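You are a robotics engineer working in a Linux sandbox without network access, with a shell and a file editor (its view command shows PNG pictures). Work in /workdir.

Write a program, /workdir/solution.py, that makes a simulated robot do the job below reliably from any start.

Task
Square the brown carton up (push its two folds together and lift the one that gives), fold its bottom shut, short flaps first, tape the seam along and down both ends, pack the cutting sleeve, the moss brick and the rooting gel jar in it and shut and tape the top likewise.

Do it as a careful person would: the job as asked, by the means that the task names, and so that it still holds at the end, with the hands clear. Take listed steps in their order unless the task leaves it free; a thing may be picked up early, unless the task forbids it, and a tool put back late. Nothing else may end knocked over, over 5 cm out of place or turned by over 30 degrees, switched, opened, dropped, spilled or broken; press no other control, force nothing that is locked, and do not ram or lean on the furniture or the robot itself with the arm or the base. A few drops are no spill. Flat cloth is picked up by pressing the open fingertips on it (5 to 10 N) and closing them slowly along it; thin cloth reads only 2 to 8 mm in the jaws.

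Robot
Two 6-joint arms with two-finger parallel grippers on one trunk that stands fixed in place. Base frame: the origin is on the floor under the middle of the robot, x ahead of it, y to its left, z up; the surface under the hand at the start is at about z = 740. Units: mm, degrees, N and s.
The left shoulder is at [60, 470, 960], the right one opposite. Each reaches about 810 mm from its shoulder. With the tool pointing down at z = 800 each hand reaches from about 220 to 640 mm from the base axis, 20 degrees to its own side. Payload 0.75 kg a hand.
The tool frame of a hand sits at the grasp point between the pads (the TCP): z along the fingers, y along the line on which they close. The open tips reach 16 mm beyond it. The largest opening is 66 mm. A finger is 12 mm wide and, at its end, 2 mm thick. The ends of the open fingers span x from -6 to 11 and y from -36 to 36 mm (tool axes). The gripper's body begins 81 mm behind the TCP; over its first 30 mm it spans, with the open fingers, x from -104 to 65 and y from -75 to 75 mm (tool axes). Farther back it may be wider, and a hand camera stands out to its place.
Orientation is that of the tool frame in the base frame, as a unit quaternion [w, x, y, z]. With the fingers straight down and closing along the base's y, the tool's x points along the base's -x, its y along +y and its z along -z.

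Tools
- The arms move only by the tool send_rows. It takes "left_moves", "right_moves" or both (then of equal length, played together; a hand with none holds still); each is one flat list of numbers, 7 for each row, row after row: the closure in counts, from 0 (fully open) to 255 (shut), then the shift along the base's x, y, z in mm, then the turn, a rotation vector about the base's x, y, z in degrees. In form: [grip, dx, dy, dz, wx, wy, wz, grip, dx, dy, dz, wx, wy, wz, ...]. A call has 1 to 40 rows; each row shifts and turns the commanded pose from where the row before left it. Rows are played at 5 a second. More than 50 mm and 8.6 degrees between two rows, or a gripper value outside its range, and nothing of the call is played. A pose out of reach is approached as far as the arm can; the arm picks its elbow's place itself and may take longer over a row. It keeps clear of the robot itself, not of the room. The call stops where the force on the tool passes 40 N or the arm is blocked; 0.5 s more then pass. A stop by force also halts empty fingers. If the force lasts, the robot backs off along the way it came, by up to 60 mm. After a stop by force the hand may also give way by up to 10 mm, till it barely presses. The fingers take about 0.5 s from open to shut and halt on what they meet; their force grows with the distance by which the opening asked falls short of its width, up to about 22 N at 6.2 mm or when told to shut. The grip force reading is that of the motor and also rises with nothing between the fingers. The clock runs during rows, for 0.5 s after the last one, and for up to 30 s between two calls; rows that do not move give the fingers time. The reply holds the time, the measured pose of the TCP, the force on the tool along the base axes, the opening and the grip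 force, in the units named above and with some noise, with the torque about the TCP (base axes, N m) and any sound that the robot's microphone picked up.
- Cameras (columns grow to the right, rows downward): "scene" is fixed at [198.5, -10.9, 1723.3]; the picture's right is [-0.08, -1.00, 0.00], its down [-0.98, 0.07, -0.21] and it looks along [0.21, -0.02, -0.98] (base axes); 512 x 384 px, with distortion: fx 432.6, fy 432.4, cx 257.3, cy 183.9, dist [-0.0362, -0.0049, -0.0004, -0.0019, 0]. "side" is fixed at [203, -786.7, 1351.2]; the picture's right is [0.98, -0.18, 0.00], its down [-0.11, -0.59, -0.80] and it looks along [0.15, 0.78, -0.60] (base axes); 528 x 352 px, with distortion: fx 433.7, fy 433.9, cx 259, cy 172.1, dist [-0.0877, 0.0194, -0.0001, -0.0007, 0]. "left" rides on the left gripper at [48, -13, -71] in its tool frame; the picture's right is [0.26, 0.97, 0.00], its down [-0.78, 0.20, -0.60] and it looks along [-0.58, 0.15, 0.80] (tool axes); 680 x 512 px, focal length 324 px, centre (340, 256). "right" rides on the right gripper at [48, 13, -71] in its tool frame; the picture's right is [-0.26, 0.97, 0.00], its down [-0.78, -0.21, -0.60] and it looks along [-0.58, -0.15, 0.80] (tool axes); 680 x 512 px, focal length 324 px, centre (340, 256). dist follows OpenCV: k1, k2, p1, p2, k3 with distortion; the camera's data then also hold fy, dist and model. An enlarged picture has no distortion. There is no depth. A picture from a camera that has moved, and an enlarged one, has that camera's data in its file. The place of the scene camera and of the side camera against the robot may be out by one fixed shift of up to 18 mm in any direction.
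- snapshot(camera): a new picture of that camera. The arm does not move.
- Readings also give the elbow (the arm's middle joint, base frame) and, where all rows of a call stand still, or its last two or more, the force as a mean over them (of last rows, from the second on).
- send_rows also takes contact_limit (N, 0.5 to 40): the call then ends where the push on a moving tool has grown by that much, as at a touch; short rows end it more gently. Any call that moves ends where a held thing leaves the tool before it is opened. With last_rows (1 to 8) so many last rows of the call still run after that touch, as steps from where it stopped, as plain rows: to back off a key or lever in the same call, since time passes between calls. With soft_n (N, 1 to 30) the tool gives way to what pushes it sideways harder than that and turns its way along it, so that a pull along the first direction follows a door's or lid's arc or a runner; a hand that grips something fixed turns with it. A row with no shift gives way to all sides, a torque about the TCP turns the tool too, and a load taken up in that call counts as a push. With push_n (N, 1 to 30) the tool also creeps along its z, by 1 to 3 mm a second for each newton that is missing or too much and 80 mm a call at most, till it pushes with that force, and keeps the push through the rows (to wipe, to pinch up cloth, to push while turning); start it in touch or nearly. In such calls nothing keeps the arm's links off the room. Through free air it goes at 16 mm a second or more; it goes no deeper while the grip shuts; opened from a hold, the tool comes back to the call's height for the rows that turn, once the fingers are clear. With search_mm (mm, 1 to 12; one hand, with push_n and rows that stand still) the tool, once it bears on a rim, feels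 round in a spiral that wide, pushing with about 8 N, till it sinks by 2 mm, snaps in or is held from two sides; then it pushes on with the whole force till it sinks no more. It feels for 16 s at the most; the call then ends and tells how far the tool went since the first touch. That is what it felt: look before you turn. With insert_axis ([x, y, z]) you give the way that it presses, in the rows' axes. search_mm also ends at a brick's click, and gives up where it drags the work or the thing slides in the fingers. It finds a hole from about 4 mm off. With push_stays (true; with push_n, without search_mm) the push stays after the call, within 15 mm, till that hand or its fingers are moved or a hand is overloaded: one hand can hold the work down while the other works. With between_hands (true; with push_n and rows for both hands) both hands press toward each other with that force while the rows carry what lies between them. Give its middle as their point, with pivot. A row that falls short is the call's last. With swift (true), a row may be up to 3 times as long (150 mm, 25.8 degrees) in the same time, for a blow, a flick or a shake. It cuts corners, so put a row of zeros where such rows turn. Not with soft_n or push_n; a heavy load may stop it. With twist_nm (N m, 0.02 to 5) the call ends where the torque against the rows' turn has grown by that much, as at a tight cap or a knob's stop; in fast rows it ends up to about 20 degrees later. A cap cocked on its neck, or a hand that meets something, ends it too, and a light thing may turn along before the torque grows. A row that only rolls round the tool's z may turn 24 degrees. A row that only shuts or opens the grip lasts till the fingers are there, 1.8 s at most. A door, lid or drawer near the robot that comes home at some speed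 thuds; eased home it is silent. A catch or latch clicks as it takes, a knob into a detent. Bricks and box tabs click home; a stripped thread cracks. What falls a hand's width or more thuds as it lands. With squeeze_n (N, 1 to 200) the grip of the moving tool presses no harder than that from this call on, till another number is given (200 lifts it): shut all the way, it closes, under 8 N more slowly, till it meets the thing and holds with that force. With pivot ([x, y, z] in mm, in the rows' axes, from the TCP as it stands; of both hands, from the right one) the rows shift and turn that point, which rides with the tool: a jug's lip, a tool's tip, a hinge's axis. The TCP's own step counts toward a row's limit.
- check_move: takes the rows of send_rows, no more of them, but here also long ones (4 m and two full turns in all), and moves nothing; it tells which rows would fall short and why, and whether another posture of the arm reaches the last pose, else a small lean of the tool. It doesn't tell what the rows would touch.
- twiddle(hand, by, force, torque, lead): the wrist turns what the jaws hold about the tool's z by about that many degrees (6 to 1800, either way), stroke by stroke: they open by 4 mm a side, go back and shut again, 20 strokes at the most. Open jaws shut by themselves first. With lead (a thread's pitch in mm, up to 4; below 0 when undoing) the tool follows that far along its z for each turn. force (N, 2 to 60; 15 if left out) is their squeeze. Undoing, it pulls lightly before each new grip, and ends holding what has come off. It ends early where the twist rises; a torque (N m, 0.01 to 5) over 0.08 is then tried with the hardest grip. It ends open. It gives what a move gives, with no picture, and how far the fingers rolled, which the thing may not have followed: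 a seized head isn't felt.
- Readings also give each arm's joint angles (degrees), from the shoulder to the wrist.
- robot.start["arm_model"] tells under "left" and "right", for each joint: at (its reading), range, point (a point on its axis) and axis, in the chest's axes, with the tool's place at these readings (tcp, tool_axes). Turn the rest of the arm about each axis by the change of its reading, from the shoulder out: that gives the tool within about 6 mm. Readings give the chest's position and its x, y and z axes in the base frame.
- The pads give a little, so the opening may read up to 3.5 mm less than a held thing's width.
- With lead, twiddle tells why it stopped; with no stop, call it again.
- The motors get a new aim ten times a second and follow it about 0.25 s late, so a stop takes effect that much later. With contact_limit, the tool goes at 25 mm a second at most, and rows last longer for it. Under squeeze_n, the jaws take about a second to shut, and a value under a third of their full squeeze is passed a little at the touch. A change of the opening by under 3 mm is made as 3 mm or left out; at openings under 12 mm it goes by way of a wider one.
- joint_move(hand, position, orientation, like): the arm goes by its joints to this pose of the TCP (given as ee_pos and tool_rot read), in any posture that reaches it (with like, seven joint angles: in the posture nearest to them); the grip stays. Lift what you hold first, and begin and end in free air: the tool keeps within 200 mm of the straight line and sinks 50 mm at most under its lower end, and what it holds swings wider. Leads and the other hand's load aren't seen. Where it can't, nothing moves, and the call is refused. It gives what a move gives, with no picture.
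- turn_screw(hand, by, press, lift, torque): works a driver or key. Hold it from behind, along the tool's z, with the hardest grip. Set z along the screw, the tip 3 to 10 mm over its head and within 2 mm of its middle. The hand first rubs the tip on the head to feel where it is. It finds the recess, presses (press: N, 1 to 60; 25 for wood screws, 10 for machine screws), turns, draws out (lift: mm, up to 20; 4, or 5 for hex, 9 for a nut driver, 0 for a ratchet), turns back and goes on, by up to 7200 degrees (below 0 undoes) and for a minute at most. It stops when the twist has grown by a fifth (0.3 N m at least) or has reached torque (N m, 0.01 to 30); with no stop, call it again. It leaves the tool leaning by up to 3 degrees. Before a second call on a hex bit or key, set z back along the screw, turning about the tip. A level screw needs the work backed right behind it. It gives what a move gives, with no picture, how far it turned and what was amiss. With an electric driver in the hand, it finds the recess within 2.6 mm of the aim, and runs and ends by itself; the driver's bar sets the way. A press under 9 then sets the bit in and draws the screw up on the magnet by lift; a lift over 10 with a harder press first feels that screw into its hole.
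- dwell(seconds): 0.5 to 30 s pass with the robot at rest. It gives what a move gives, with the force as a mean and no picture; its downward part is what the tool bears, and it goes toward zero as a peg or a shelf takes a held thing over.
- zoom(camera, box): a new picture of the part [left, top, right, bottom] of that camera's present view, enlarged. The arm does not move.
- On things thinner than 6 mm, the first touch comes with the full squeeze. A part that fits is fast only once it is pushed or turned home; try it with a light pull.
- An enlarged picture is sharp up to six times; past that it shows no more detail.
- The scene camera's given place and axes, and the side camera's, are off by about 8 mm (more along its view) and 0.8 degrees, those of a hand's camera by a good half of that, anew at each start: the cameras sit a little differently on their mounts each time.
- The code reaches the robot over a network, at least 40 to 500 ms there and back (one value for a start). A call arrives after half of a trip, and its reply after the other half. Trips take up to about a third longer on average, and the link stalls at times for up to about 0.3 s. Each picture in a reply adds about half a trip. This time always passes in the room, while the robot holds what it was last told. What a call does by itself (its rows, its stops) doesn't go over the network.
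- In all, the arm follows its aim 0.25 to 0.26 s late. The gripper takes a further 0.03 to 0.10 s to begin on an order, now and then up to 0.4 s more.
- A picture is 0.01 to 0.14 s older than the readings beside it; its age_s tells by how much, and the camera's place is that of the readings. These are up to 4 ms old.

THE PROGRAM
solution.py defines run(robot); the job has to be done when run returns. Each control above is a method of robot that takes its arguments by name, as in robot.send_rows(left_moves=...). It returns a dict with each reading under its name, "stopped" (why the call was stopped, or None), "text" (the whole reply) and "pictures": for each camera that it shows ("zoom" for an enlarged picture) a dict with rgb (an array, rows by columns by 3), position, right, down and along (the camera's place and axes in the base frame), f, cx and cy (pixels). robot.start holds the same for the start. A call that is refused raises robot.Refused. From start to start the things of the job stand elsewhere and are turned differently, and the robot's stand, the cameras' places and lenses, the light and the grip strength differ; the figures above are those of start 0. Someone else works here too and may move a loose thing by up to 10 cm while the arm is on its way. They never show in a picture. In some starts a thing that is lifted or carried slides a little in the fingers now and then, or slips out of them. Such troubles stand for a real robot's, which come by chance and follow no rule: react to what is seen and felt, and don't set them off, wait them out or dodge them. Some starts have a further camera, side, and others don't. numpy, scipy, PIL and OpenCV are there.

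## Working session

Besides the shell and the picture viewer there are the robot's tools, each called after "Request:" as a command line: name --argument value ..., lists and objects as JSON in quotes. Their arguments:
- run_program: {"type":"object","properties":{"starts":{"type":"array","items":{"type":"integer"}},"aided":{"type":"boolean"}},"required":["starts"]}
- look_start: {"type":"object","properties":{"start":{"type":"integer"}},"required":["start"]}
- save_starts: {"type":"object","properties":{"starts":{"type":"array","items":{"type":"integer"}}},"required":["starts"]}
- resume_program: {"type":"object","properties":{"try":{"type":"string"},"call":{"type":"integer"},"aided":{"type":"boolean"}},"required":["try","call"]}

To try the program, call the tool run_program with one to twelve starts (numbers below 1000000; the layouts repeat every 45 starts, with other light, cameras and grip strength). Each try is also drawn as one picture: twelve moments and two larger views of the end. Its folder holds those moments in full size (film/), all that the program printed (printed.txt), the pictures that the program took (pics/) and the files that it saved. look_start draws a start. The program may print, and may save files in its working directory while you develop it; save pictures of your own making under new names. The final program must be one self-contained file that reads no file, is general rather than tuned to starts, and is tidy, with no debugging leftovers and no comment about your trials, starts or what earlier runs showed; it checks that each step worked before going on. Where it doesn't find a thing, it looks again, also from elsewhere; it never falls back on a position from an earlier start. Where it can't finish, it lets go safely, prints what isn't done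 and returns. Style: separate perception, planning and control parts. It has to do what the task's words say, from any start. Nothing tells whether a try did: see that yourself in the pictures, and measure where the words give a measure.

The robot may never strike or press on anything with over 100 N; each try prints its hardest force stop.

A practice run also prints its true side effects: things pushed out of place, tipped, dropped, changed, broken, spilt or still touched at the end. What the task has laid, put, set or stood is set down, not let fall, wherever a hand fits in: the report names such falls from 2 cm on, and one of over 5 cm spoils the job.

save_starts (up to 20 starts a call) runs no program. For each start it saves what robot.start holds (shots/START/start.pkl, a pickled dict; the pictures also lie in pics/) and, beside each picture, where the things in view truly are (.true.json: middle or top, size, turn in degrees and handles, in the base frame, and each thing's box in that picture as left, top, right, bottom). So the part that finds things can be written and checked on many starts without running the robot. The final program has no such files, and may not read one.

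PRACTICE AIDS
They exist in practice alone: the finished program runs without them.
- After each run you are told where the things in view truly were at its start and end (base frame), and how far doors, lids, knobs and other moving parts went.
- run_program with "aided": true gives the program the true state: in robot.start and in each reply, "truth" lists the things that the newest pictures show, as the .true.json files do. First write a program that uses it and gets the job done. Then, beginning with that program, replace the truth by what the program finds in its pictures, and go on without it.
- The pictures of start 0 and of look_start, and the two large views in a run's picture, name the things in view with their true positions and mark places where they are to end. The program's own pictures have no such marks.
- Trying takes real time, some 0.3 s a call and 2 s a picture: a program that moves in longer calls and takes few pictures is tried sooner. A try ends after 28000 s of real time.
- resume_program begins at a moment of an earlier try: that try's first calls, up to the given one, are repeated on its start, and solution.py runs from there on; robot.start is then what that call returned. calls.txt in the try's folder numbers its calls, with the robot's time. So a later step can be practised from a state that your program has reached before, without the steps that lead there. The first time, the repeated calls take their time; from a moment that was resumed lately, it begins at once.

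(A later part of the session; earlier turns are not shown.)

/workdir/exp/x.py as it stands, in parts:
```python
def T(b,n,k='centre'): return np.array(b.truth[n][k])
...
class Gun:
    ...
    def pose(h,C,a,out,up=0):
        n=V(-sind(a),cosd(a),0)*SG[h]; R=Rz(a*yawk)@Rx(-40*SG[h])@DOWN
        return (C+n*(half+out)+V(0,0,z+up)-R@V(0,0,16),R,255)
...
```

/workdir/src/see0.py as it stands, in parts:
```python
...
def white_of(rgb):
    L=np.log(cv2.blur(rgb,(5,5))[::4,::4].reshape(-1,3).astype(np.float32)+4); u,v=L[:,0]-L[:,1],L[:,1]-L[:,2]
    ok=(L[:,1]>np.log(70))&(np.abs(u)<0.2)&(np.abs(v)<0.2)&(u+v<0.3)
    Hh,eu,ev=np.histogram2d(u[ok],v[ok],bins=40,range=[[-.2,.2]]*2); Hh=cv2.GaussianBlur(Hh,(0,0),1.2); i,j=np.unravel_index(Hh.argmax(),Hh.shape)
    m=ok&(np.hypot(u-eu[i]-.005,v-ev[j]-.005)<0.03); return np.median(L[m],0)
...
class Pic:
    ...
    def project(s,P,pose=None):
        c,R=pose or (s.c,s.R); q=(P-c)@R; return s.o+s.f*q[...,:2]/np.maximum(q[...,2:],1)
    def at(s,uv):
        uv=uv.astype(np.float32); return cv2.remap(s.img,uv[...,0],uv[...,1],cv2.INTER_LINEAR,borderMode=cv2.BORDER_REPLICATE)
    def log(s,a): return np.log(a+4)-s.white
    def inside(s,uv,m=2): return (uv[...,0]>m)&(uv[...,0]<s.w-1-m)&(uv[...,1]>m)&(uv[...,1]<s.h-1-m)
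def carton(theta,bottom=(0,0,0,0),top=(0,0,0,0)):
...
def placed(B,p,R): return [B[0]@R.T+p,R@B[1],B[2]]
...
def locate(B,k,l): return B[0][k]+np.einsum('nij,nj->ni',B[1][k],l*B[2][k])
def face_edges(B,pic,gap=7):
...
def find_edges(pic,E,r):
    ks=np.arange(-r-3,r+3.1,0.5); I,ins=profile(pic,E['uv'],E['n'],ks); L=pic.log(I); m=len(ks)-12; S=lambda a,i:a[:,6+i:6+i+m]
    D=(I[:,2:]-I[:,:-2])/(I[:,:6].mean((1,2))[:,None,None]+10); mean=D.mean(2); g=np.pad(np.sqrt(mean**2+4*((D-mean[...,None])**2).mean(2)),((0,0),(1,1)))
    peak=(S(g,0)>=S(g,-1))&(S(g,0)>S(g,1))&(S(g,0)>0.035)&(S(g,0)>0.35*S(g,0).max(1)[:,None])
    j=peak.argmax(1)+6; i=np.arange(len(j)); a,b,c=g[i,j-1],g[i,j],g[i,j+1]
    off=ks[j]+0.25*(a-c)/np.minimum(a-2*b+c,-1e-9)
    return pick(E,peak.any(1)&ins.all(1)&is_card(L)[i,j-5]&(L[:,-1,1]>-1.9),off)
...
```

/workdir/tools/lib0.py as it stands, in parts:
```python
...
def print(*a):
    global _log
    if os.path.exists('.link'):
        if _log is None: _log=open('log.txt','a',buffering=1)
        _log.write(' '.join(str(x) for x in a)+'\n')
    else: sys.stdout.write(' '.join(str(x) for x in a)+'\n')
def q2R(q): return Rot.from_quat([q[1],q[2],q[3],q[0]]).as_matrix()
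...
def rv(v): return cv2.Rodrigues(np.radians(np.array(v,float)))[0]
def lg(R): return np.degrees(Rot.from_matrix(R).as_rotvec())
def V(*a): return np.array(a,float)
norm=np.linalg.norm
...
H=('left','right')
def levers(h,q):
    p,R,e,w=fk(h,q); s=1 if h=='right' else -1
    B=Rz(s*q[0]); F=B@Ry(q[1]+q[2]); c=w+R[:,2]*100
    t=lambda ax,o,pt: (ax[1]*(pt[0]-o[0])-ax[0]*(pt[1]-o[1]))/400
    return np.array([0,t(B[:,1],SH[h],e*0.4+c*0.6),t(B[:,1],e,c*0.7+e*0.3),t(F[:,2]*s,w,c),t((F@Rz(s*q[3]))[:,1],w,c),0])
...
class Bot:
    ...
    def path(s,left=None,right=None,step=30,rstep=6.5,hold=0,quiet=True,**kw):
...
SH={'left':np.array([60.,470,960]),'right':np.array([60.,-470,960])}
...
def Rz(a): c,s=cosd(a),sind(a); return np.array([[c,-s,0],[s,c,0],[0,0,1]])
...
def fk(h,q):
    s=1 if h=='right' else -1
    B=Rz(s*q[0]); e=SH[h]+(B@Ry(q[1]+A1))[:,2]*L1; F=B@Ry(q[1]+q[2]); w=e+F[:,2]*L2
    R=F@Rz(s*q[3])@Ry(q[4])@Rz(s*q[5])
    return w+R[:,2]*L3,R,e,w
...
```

View /workdir/view/a.png

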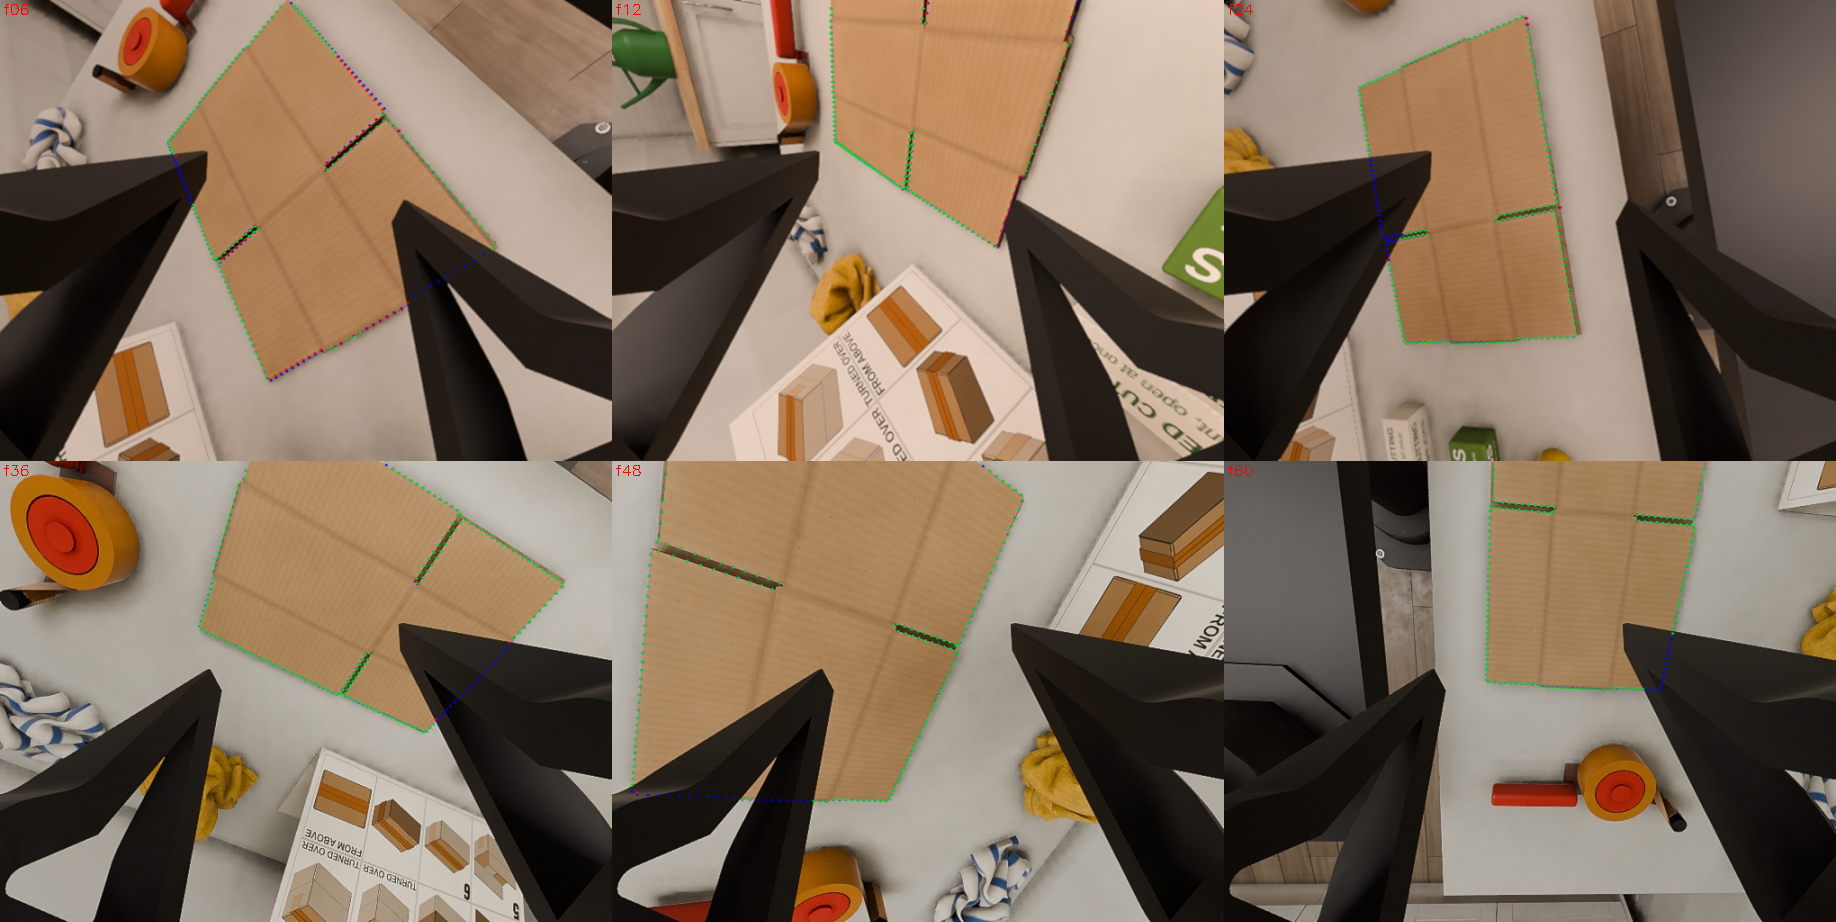

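```bash
cd /workdir; cat > tools/cal2.py <<'E'
import sys; sys.path.insert(0,'/workdir/tools')
from lib0 import *
np.set_printoptions(precision=2)
def prep(n,h):
    out,t=pickle.load(open(f'runs/{n}/fit.pkl','rb')); D=[e for e in out if e['h']==h and e['good']>0.88]
    for e in D:
        r=e['read']; e['p']=np.array(r[h+'_ee_pos']); e['T']=q2R(r[h+'_tool_rot']); e['Q']=np.array(r[h+'_joint angles'])[[0,1,3,4,5,6]]
        e['lev']=levers(h,e['Q']); e['mR']=e['T'].T@e['R0']; e['mp']=e['T'].T@(e['c0']-e['p']); e['fk']=fk(h,e['Q'])
    return D
BL={'off':(6,3),'mount':(6,5),'base':(6,3),'flex':(6,3),'dir':(6,1),'sgn':(6,1),'gain':(6,2),'s1':(12,1),'s2':(12,1),'tool':(3,5)}
def pred(h,e,P):
    z=lambda k:P.get(k,np.zeros(BL[k][0])); Q=e['Q']; a=np.radians(Q)
    q=Q+z('off')+z('flex')*e['lev']+z('dir')*e['s']+z('sgn')*np.tanh(e['lev']/0.02)+z('gain')*(Q-V(40,15,90,0,70,0))/100+z('s1')[:6]*np.sin(a)+z('s1')[6:]*np.cos(a)+z('s2')[:6]*np.sin(2*a)+z('s2')[6:]*np.cos(2*a)
    p,R=fk(h,q)[:2]; m=z('mount'); c=p+R@(e['mp']+m[:3]); Rc=R@rv(m[3:])@e['mR']; b=z('base'); Rb=rv(b[3:])
    return SH[h]+Rb@(c-SH[h])+b[:3],Rb@Rc
def fit(h,D,keys):
    sp=lambda x:dict(zip(keys,np.split(x,np.cumsum([BL[k][0] for k in keys])[:-1]))); pr=np.concatenate([[BL[k][1]]*BL[k][0] for k in keys])
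    def res(x):
        P=sp(x); o=[]
        for e in D:
            c,R=pred(h,e,P); o.append(np.r_[c-e['c'],lg(R@e['R'].T)])
        return np.array(o)
    s=least_squares(lambda x:np.r_[(res(x)*[1,1,1,6,6,6]).ravel(),x/pr],np.zeros(len(pr)),loss='soft_l1')
    return sp(s.x),res(s.x)
if __name__=='__main__':
  for n in ('060_start43','060_start5','060_start17'):
    for h in H:
        D=prep(n,h); print(n,h,len(D),'fk-vs-read',np.std([e['fk'][0]-e['p'] for e in D],0))
        for keys in (['off','mount'],['off','mount','flex'],['off','mount','flex','dir'],['off','mount','flex','sgn'],['off','mount','flex','gain'],['off','mount','flex','base']):
            P,r=fit(h,D,keys); print('  ',keys[2:],np.sqrt((r**2).mean(0)),P[keys[-1]], P['off'] if keys[-1]=='flex' else '')
E
time python tools/cal2.py
```

```text
060_start43 left 20 fk-vs-read [0.37 0.16 0.35]
   [] [3.82 5.44 1.44 0.44 0.39 0.4 ] [ 1.73  0.13 -2.14  0.71 -0.4  -3.  ] 
   ['flex'] [3.85 5.45 1.42 0.41 0.41 0.38] [-0.   -0.24  1.39 -0.23 -1.95  0.  ] [-0.21  0.46 -1.08  1.7  -0.51  0.67]
   ['flex', 'dir'] [3.81 5.45 1.36 0.42 0.4  0.38] [ 0.04 -0.01 -0.02  0.01 -0.   -0.04] 
   ['flex', 'sgn'] [3.84 5.44 1.42 0.42 0.41 0.37] [ 0.    0.05 -0.1  -0.06  0.    0.  ] 
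   ['flex', 'gain'] [3.92 5.36 1.27 0.41 0.43 0.36] [-0.22 -1.1  -1.13  0.33 -0.25  0.15] 
   ['flex', 'base'] [4.14 5.31 1.04 0.37 0.43 0.43] [-2.64  2.42 -0.74 -0.33 -0.44  0.15] 
060_start43 right 32 fk-vs-read [0.28 0.28 0.32]
   [] [3.7  1.52 1.83 0.12 0.56 0.08] [ 5.23  2.08 -0.74 -0.32 -0.46  1.16] 
   ['flex'] [3.65 1.56 1.63 0.14 0.55 0.08] [-0.   -0.57  0.72 -0.24 -1.41  0.  ] [-0.23  0.94 -0.94 -0.28  1.35  0.66]
   ['flex', 'dir'] [3.68 1.52 1.62 0.13 0.54 0.09] [-0.02 -0.02 -0.   -0.04 -0.01 -0.02] 
   ['flex', 'sgn'] [3.65 1.55 1.61 0.14 0.55 0.08] [-0.    0.09 -0.09 -0.08 -0.04  0.  ] 
   ['flex', 'gain'] [3.65 1.43 1.64 0.14 0.55 0.09] [-0.46 -0.48  0.29  0.15  0.44 -0.06] 
   ['flex', 'base'] [3.59 1.27 1.5  0.11 0.55 0.08] [ 4.31  1.28  0.72  0.24 -0.27 -0.02] 
060_start5 left 22 fk-vs-read [0.29 0.21 0.38]
   [] [6.47 1.4  2.63 0.34 0.89 0.31] [-2.42 -0.76  5.91  0.1  -0.01  1.77] 
   ['flex'] [6.45 1.45 2.58 0.3  0.88 0.29] [ 0.    0.04 -1.7   0.08 -1.76  0.  ] [-0.94 -0.29  1.15  1.44  2.12  0.54]
   ['flex', 'dir'] [6.39 1.41 2.65 0.33 0.85 0.23] [-0.01 -0.01  0.05  0.02  0.    0.2 ] 
   ['flex', 'sgn'] [6.46 1.44 2.59 0.31 0.87 0.29] [-0.   -0.03  0.11  0.06 -0.1   0.  ] 
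   ['flex', 'gain'] [6.37 1.5  2.64 0.29 0.88 0.28] [ 1.17  1.16  0.71 -0.31  0.   -0.02] 
   ['flex', 'base'] [6.09 0.99 2.37 0.16 0.87 0.15] [ 7.61  2.45  1.35 -0.8  -0.36  0.13] 
060_start5 right 28 fk-vs-read [0.22 0.28 0.3 ]
   [] [1.78 1.07 0.96 0.2  0.27 0.15] [ 2.19  1.75 -1.04 -0.1   0.12 -1.7 ] 
   ['flex'] [1.82 1.17 0.84 0.16 0.25 0.17] [-0.   -0.1  -1.37 -1.03  0.06  0.  ] [-1.49 -0.25  0.9   3.41  0.04 -0.4 ]
   ['flex', 'dir'] [1.72 1.16 0.86 0.16 0.25 0.17] [ 0.05  0.02  0.02  0.02 -0.01  0.02] 
   ['flex', 'sgn'] [1.84 1.18 0.83 0.17 0.25 0.15] [ 0.   -0.03  0.09 -0.11  0.05  0.  ] 
   ['flex', 'gain'] [1.71 1.07 0.86 0.15 0.24 0.19] [ 0.54  1.14  0.07 -0.18 -0.54  0.13] 
   ['flex', 'base'] [1.74 0.68 0.73 0.12 0.24 0.08] [-0.13 -2.51 -1.9   0.31 -0.38 -0.58] 
060_start17 left 24 fk-vs-read [0.28 0.17 0.33]
   [] [2.74 1.81 1.28 0.24 0.31 0.22] [-3.18 -2.62  3.62  0.18  0.07  0.76] 
   ['flex'] [2.73 1.79 1.22 0.22 0.28 0.25] [-0.   -0.19 -0.77  0.85  1.    0.  ] [ 0.44  0.75 -0.62 -2.5   2.44  0.97]
   ['flex', 'dir'] [2.61 1.81 1.22 0.22 0.28 0.25] [ 0.02 -0.01 -0.    0.01  0.03  0.06] 
   ['flex', 'sgn'] [2.73 1.8  1.21 0.22 0.29 0.25] [ 0.    0.08 -0.07 -0.02  0.04  0.  ] 
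   ['flex', 'gain'] [2.68 1.61 1.26 0.19 0.28 0.28] [-0.11  0.89  0.79 -0.28  0.48  0.14] 
   ['flex', 'base'] [2.51 0.86 0.87 0.15 0.27 0.11] [ 4.91 -1.73  1.04  0.06  0.21 -0.37] 
060_start17 right 31 fk-vs-read [0.2  0.25 0.28]
   [] [1.29 1.34 1.28 0.16 0.16 0.16] [-2.94  1.58  3.77 -0.17  0.19 -2.05] 
   ['flex'] [1.27 1.34 1.12 0.16 0.19 0.13] [-0.    0.16 -0.53  1.51  0.18  0.  ] [-0.26 -0.93  0.96  1.59 -1.18  0.  ]
   ['flex', 'dir'] [1.27 1.28 1.01 0.15 0.2  0.13] [-0.03  0.05 -0.04  0.02 -0.02 -0.05] 
   ['flex', 'sgn'] [1.26 1.35 1.12 0.15 0.19 0.13] [ 0.   -0.09  0.1   0.11  0.01  0.  ] 
   ['flex', 'gain'] [1.08 0.93 1.1  0.17 0.21 0.14] [ 0.74  0.73 -0.24 -0.49 -0.72  0.09] 
   ['flex', 'base'] [0.89 0.4  0.55 0.09 0.14 0.07] [-3.99 -1.4  -0.37  0.39  0.22 -0.15] 
real	0m22.848s
user	0m22.988s
sys	0m0.048s
```

```bash
cd /workdir; cat > tools/cal3.py <<'E'
import sys; sys.path.insert(0,'/workdir/tools')
from cal2 import *
import cal1
from cal1 import Pic,white_of,carton,placed,face_edges,find_edges,locate,draw
for n in sys.argv[1:]:
    d=pickle.load(open(f'runs/{n}/cal.pkl','rb')); t=[t for t in d['start']['truth'] if t['name']=='brown carton'][0]
    G=Rz(t['yaw']); B=placed(carton(2),V(*t['centre'][:2],743.5)+G@V(75,0,2.62),G); out=[]; Z=[]
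    for h in H:
        P,r=fit(h,prep(n,h),['off','mount','flex','base']); W=np.median([white_of(e['pic']['rgb']) for e in d['data'] if e['h']==h],0)
        for i,e in enumerate(d['data']):
            if e['h']!=h: continue
            pic=Pic(e['pic'],W); r=e['read']; e=dict(h=h,read=r,s=e['s'],q=e['q'],c0=pic.c,R0=pic.R)
            e['p']=np.array(r[h+'_ee_pos']); e['T']=q2R(r[h+'_tool_rot']); e['Q']=np.array(r[h+'_joint angles'])[[0,1,3,4,5,6]]; e['lev']=levers(h,e['Q']); e['mR']=e['T'].T@e['R0']; e['mp']=e['T'].T@(e['c0']-e['p'])
            c0,R0=pic.c,pic.R=pred(h,e,P); x=np.zeros(6); pose=lambda x:(c0+x[:3],rv(x[3:])@R0)
            for rr in (5,3,2,2):
                E=find_edges(pic,face_edges(B,pic),rr); Q=locate(B,E['k'],E['l'])
                f=lambda x:np.r_[((pic.project(Q,pose(x))-E['uv'])*E['n']).sum(1)/max(0.4,rr/5),x[:3]/3,x[3:]/0.5]
                s=least_squares(f,x,loss='cauchy'); x=s.x; pic.c,pic.R=pose(x)
            E['e']=f(x)[:-6]*0.4; e.update(c=pic.c,R=pic.R,E=E,good=(np.abs(E['e'])<1).mean(),sd=np.sqrt(np.diag(np.linalg.inv(s.jac.T@s.jac)))); out.append(e)
            Z.append(np.c_[E['k'],E['l'],E['e']*norm(Q-pic.c,axis=1)/pic.f])
    pickle.dump((out,t),open(f'runs/{n}/fit.pkl','wb')); Z=np.vstack(Z); o=[]
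    for k in np.unique(Z[:,0]):
        for a in (1,2):
            for sg in (-1,1):
                m=(Z[:,0]==k)&(Z[:,a]==sg)
                if m.sum()>150: o.append(f'{int(k)}{"xy"[a-1]}{"+-"[sg<0]}:{np.median(Z[m,4]):.2f}')
    print(*o)
E
python tools/cal3.py 060_start43 060_start5 060_start17;  python tools/cal2.py
```

```text
6x-:-0.14 7x-:0.08 7x+:-0.17 7y+:-0.05 8x-:0.15 8x+:-0.27 8y+:-0.06 9x+:-0.58 10x-:-0.34 10x+:0.14 10y+:0.12 11x-:-0.33 11x+:0.08 11y+:0.11
6x-:-0.08 7x-:0.10 7x+:-0.20 7y+:-0.05 8x-:0.11 8x+:-0.22 8y+:-0.07 9x+:-0.79 10x-:-0.32 10x+:0.12 10y+:0.10 11x-:-0.32 11x+:0.04 11y+:0.10
6x-:-0.11 7x-:0.09 7x+:-0.15 7y+:-0.05 8x-:0.14 8x+:-0.19 8y+:-0.06 9x+:-0.65 10x-:-0.26 10x+:0.11 10y+:0.14 11x-:-0.26 11x+:0.04 11y+:0.12
060_start43 left 29 fk-vs-read [0.35 0.16 0.34]
   [] [1.3  1.27 1.12 0.21 0.18 0.15] [ 1.58 -0.69 -1.49  0.69 -0.39 -3.18] 
   ['flex'] [1.33 1.19 1.12 0.18 0.19 0.16] [ 0.   -0.15  1.57 -0.58 -1.03  0.  ] [-0.17  0.26 -1.09  1.51 -0.56  0.61]
   ['flex', 'dir'] [1.31 1.15 1.08 0.2  0.18 0.16] [ 0.01 -0.02 -0.05  0.    0.01 -0.04] 
   ['flex', 'sgn'] [1.33 1.19 1.12 0.19 0.18 0.16] [-0.    0.03 -0.11 -0.1   0.02  0.  ] 
   ['flex', 'gain'] [1.38 1.04 1.11 0.18 0.18 0.16] [-0.4  -1.39 -0.72  0.07  0.03 -0.04] 
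   ['flex', 'base'] [1.   0.55 0.87 0.08 0.13 0.08] [-3.69  1.2  -1.64 -0.25 -0.4   0.2 ] 
060_start43 right 34 fk-vs-read [0.28 0.27 0.32]
   [] [1.04 1.03 1.08 0.09 0.14 0.09] [ 5.26  2.19 -0.56 -0.31 -0.46  1.18] 
   ['flex'] [1.01 1.09 0.75 0.11 0.14 0.09] [ 0.   -0.45  0.39 -0.38 -1.13  0.  ] [-0.21  0.76 -0.65 -0.32  1.29  0.65]
   ['flex', 'dir'] [1.04 1.06 0.73 0.11 0.14 0.09] [-0.02 -0.02 -0.   -0.02 -0.    0.  ] 
   ['flex', 'sgn'] [1.02 1.1  0.73 0.11 0.14 0.09] [-0.    0.08 -0.07 -0.03 -0.05  0.  ] 
   ['flex', 'gain'] [1.03 0.97 0.76 0.11 0.15 0.1 ] [-0.19 -0.22  0.27  0.05  0.26 -0.01] 
   ['flex', 'base'] [0.98 0.55 0.56 0.09 0.13 0.08] [ 4.3   0.45  0.07  0.13 -0.2   0.02] 
060_start5 left 34 fk-vs-read [0.31 0.23 0.37]
   [] [1.8  1.15 0.94 0.17 0.29 0.17] [-2.   -1.35  4.59  0.29 -0.02  1.66] 
   ['flex'] [1.83 1.14 0.93 0.2  0.23 0.16] [ 0.   -0.11 -1.36 -1.5  -1.09  0.  ] [-0.81  0.13  0.71  1.02  2.03  0.6 ]
   ['flex', 'dir'] [1.83 1.05 0.96 0.2  0.23 0.15] [-0.04 -0.    0.02  0.03 -0.02  0.07] 
   ['flex', 'sgn'] [1.82 1.14 0.92 0.2  0.23 0.16] [-0.    0.01  0.07 -0.09  0.03  0.  ] 
   ['flex', 'gain'] [1.6  1.08 0.95 0.21 0.21 0.18] [ 0.62  1.18  0.99  0.12  0.57 -0.05] 
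   ['flex', 'base'] [1.   0.57 0.89 0.09 0.14 0.08] [ 7.99  1.28 -0.39 -0.38 -0.42  0.1 ] 
060_start5 right 34 fk-vs-read [0.22 0.28 0.31]
   [] [1.37 1.2  0.98 0.22 0.23 0.16] [ 2.21  2.08 -0.83 -0.08  0.09 -1.46] 
   ['flex'] [1.48 1.37 0.9  0.17 0.19 0.18] [ 0.   -0.06 -1.17 -1.52  0.08  0.  ] [-1.43 -0.33  0.84  3.38  0.04 -0.55]
   ['flex', 'dir'] [1.46 1.37 0.88 0.17 0.18 0.18] [ 0.03  0.01 -0.    0.   -0.04  0.02] 
   ['flex', 'sgn'] [1.5  1.38 0.89 0.17 0.19 0.16] [ 0.   -0.03  0.08 -0.1   0.1   0.  ] 
   ['flex', 'gain'] [1.11 1.09 0.85 0.15 0.18 0.2 ] [ 0.76  1.8  -0.17 -0.36 -0.88  0.16] 
   ['flex', 'base'] [0.77 0.46 0.64 0.1  0.11 0.09] [-0.52 -3.13 -2.    0.24 -0.28 -0.55] 
060_start17 left 33 fk-vs-read [0.31 0.18 0.32]
   [] [1.65 1.36 1.17 0.14 0.15 0.13] [-2.44 -2.75  2.71  0.18 -0.01  0.73] 
   ['flex'] [1.59 1.32 0.93 0.15 0.15 0.15] [-0.   -0.38 -0.39  0.08  0.72  0.  ] [ 0.5   1.13 -0.95 -2.63  2.43  0.96]
   ['flex', 'dir'] [1.59 1.29 0.94 0.15 0.15 0.14] [-0.01  0.01  0.    0.    0.01  0.05] 
   ['flex', 'sgn'] [1.59 1.34 0.93 0.15 0.15 0.15] [-0.    0.11 -0.09  0.02  0.04  0.  ] 
   ['flex', 'gain'] [1.43 1.29 0.92 0.15 0.15 0.16] [ 0.25  0.46  0.61 -0.12  0.46  0.03] 
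   ['flex', 'base'] [0.65 0.38 0.77 0.1  0.11 0.07] [ 4.12 -3.48 -0.27  0.09  0.07 -0.31] 
060_start17 right 34 fk-vs-read [0.21 0.25 0.28]
   [] [1.15 1.3  1.29 0.16 0.14 0.18] [-2.97  1.73  3.65 -0.15  0.17 -2.08] 
   ['flex'] [1.12 1.29 1.1  0.15 0.17 0.15] [-0.    0.25 -0.33  1.34  0.01  0.  ] [-0.25 -1.05  0.96  1.59 -1.25  0.03]
   ['flex', 'dir'] [1.1  1.23 1.   0.14 0.18 0.15] [-0.02  0.04 -0.06  0.01 -0.01 -0.05] 
   ['flex', 'sgn'] [1.12 1.29 1.1  0.15 0.17 0.15] [-0.   -0.1   0.09  0.1   0.01  0.  ] 
   ['flex', 'gain'] [0.91 0.86 1.07 0.17 0.19 0.15] [ 0.75  0.84 -0.3  -0.56 -0.75  0.09] 
   ['flex', 'base'] [0.7  0.39 0.52 0.08 0.11 0.08] [-3.83 -1.63 -0.43  0.38  0.25 -0.13] 
```

```bash
cd /workdir
cat > tools/cal4.py <<'E'
import sys; sys.path.insert(0,'/workdir/tools')
from cal2 import *
from cal1 import Pic,white_of
ims=[];mos=[]
for n in ('060_start43','060_start5','060_start17'):
    d=pickle.load(open(f'runs/{n}/cal.pkl','rb')); X,Y=np.meshgrid(np.arange(900,100,-2.),np.arange(600,-850,-2.),indexing='ij'); G=np.dstack([X,Y,X*0+740]); S=[]
    for h in H:
        D=prep(n,h); P,r=fit(h,D,['off','mount','flex','base']); print(n,h,P); e=D[0]
        pics=[x['pic'] for x in d['data'] if x['h']==h]; W=np.median([white_of(p['rgb']) for p in pics],0)
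        pic=Pic(pics[0],W); mx=np.percentile([p['rgb'] for p in pics],85,axis=0).astype(np.uint8)
        pic.c,pic.R=e['mp']+P['mount'][:3],rv(P['mount'][3:])@e['mR']; im=cv2.resize(mx[120:300,190:490,::-1],None,fx=2,fy=2,interpolation=cv2.INTER_CUBIC)
        for x in (-6,6):
            for y in (-33,33):
                u=(pic.project(V(x,y,16))-[190,120])*2+0.5; cv2.circle(im,(int(u[0]),int(u[1])),2,(0,0,255),-1)
        ims.append(im); fing=cv2.dilate((mx.max(2)<95).astype(np.uint8),np.ones((9,9)))
        for e,p in zip(pickle.load(open(f'runs/{n}/fit.pkl','rb'))[0][34*H.index(h):],pics):
            pic=Pic(p,W); pic.c,pic.R=pred(h,e,P); uv=pic.project(G); L=pic.log(pic.at(uv)); dd=G-pic.c
            ok=pic.inside(uv)&(cv2.remap(fing,*np.float32(uv).transpose(2,0,1),cv2.INTER_NEAREST)==0)&(dd@pic.R[:,2]>30)&(-dd[...,2]/norm(dd,axis=2)>0.5)
            L[~ok]=np.nan; S.append(L.astype(np.float16)[::2,::2])
    m=np.nan_to_num(np.exp(np.nanmedian(np.array(S,np.float32),0)))*190; mos.append(cv2.resize(np.clip(m,0,255).astype(np.uint8)[:,:,::-1],(600,331)))
cv2.imwrite('view/a.png',np.vstack([np.hstack(ims[0::2]),np.hstack(ims[1::2]),np.hstack(mos)]))
E
python tools/cal4.py 2>&1 | grep -v Warn
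```

```text
  m=np.nan_to_num(np.exp(np.nanmedian(np.array(S,np.float32),0)))*190; mos.append(cv2.resize(np.clip(m,0,255).astype(np.uint8)[:,:,::-1],(600,331)))
060_start43 left {'off': array([-0.2 ,  0.61, -0.43,  1.72, -0.44,  1.11]), 'mount': array([ 1.  , -1.26, -0.69,  0.46, -0.3 , -2.63]), 'flex': array([-0.  , -0.02, -0.24, -0.13, -0.69,  0.  ]), 'base': array([-3.69,  1.2 , -1.64, -0.25, -0.4 ,  0.2 ])}
060_start43 right {'off': array([ 0.02,  0.  ,  0.35, -0.3 ,  1.12,  0.77]), 'mount': array([ 5.6 ,  2.11, -0.47, -0.3 , -0.46,  1.29]), 'flex': array([ 0.  , -0.  ,  0.02,  0.97, -0.24,  0.  ]), 'base': array([ 4.3 ,  0.45,  0.07,  0.13, -0.2 ,  0.02])}
060_start5 left {'off': array([-0.1 ,  0.31,  0.34,  1.02,  1.87,  0.26]), 'mount': array([-1.05, -1.28,  3.29,  0.48, -0.2 ,  0.81]), 'flex': array([ 0.  ,  0.05, -0.22,  0.32, -0.35,  0.  ]), 'base': array([ 7.99,  1.28, -0.39, -0.38, -0.42,  0.1 ])}
060_start5 right {'off': array([-0.55,  0.01,  0.27,  3.35,  0.16, -0.1 ]), 'mount': array([ 2.17,  2.84, -1.14,  0.05,  0.11, -1.56]), 'flex': array([-0.  ,  0.02, -0.67, -0.55,  0.36, -0.  ]), 'base': array([-0.52, -3.13, -2.  ,  0.24, -0.28, -0.55])}
060_start17 left {'off': array([ 0.31,  0.15, -0.33, -2.62,  2.27,  0.35]), 'mount': array([-1.23, -1.8 ,  1.53,  0.32, -0.05,  0.09]), 'flex': array([-0.  , -0.07,  0.05,  0.25,  0.18, -0.  ]), 'base': array([ 4.12, -3.48, -0.27,  0.09,  0.07, -0.31])}
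060_start17 right {'off': array([-0.13, -0.24, -0.16,  1.21, -1.05,  0.08]), 'mount': array([-2.91,  2.44,  3.76, -0.1 ,  0.15, -2.07]), 'flex': array([-0.  ,  0.07,  0.1 ,  0.64,  0.5 ,  0.  ]), 'base': array([-3.83, -1.63, -0.43,  0.38,  0.25, -0.13])}
```

View /workdir/view/a.png

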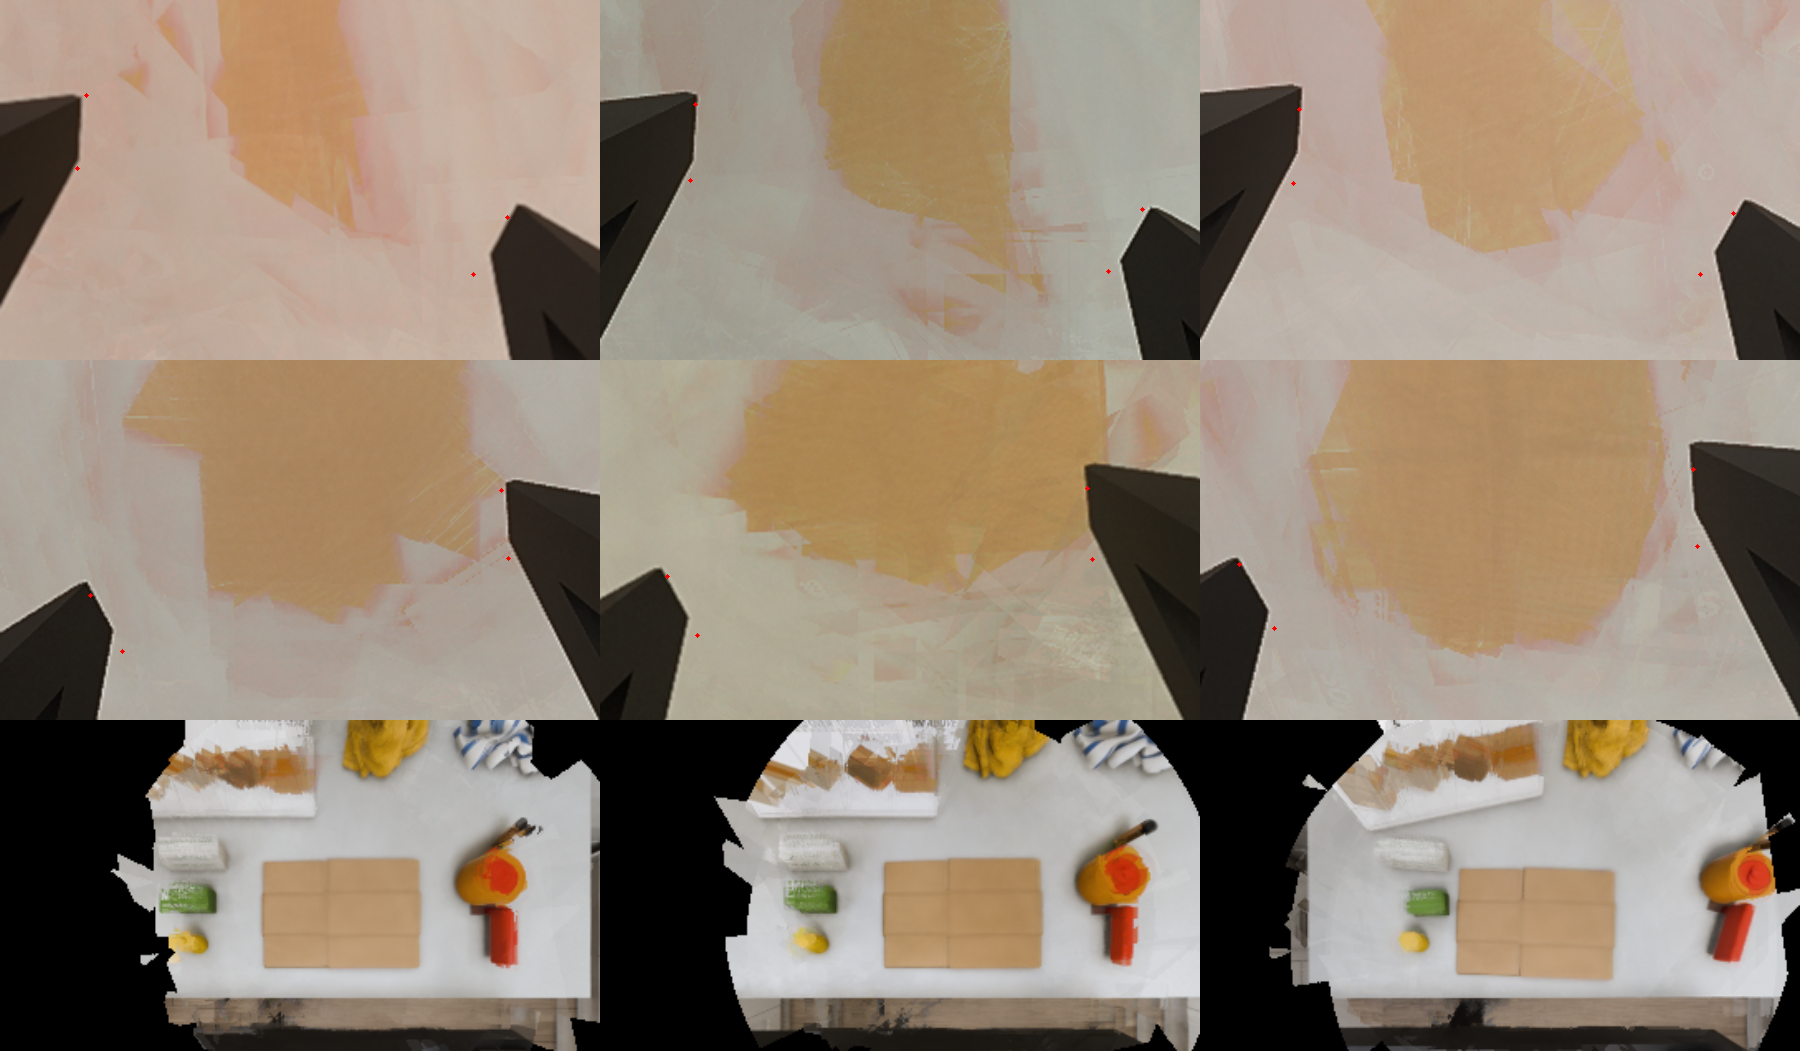

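```bash
cd /workdir; ls; ls src exp tools; wc -l src/* exp/c1.py
```

```text
exp
go.sh
mk.sh
pics
runs
shots
solution.py
src
start0
tools
view
exp:
c1.py
c1_old.py
e1.py
e10.py
e11.py
e12.py
e13.py
e14.py
e15.py
e16.py
e17.py
e18.py
e19.py
e2.py
e20.py
e21.py
e22.py
e23.py
e24.py
e25.py
e26.py
e27.py
e28.py
e29.py
e3.py
e30.py
e31.py
e32.py
e33.py
e34.py
e35.py
e36.py
e37.py
e38.py
e39.py
e4.py
e40.py
e5.py
e6.py
e7.py
e8.py
e9.py
x.py

src:
base0.py
base1.py
dev0.py
kin0.py
see0.py

tools:
cal1.py
cal2.py
cal3.py
cal4.py
col.py
dry.py
last.sh
lib0.py
m.py
mont.py
packopt.py
   97 src/base0.py
  140 src/base1.py
   17 src/dev0.py
   23 src/kin0.py
   77 src/see0.py
   99 exp/c1.py
  453 total
```

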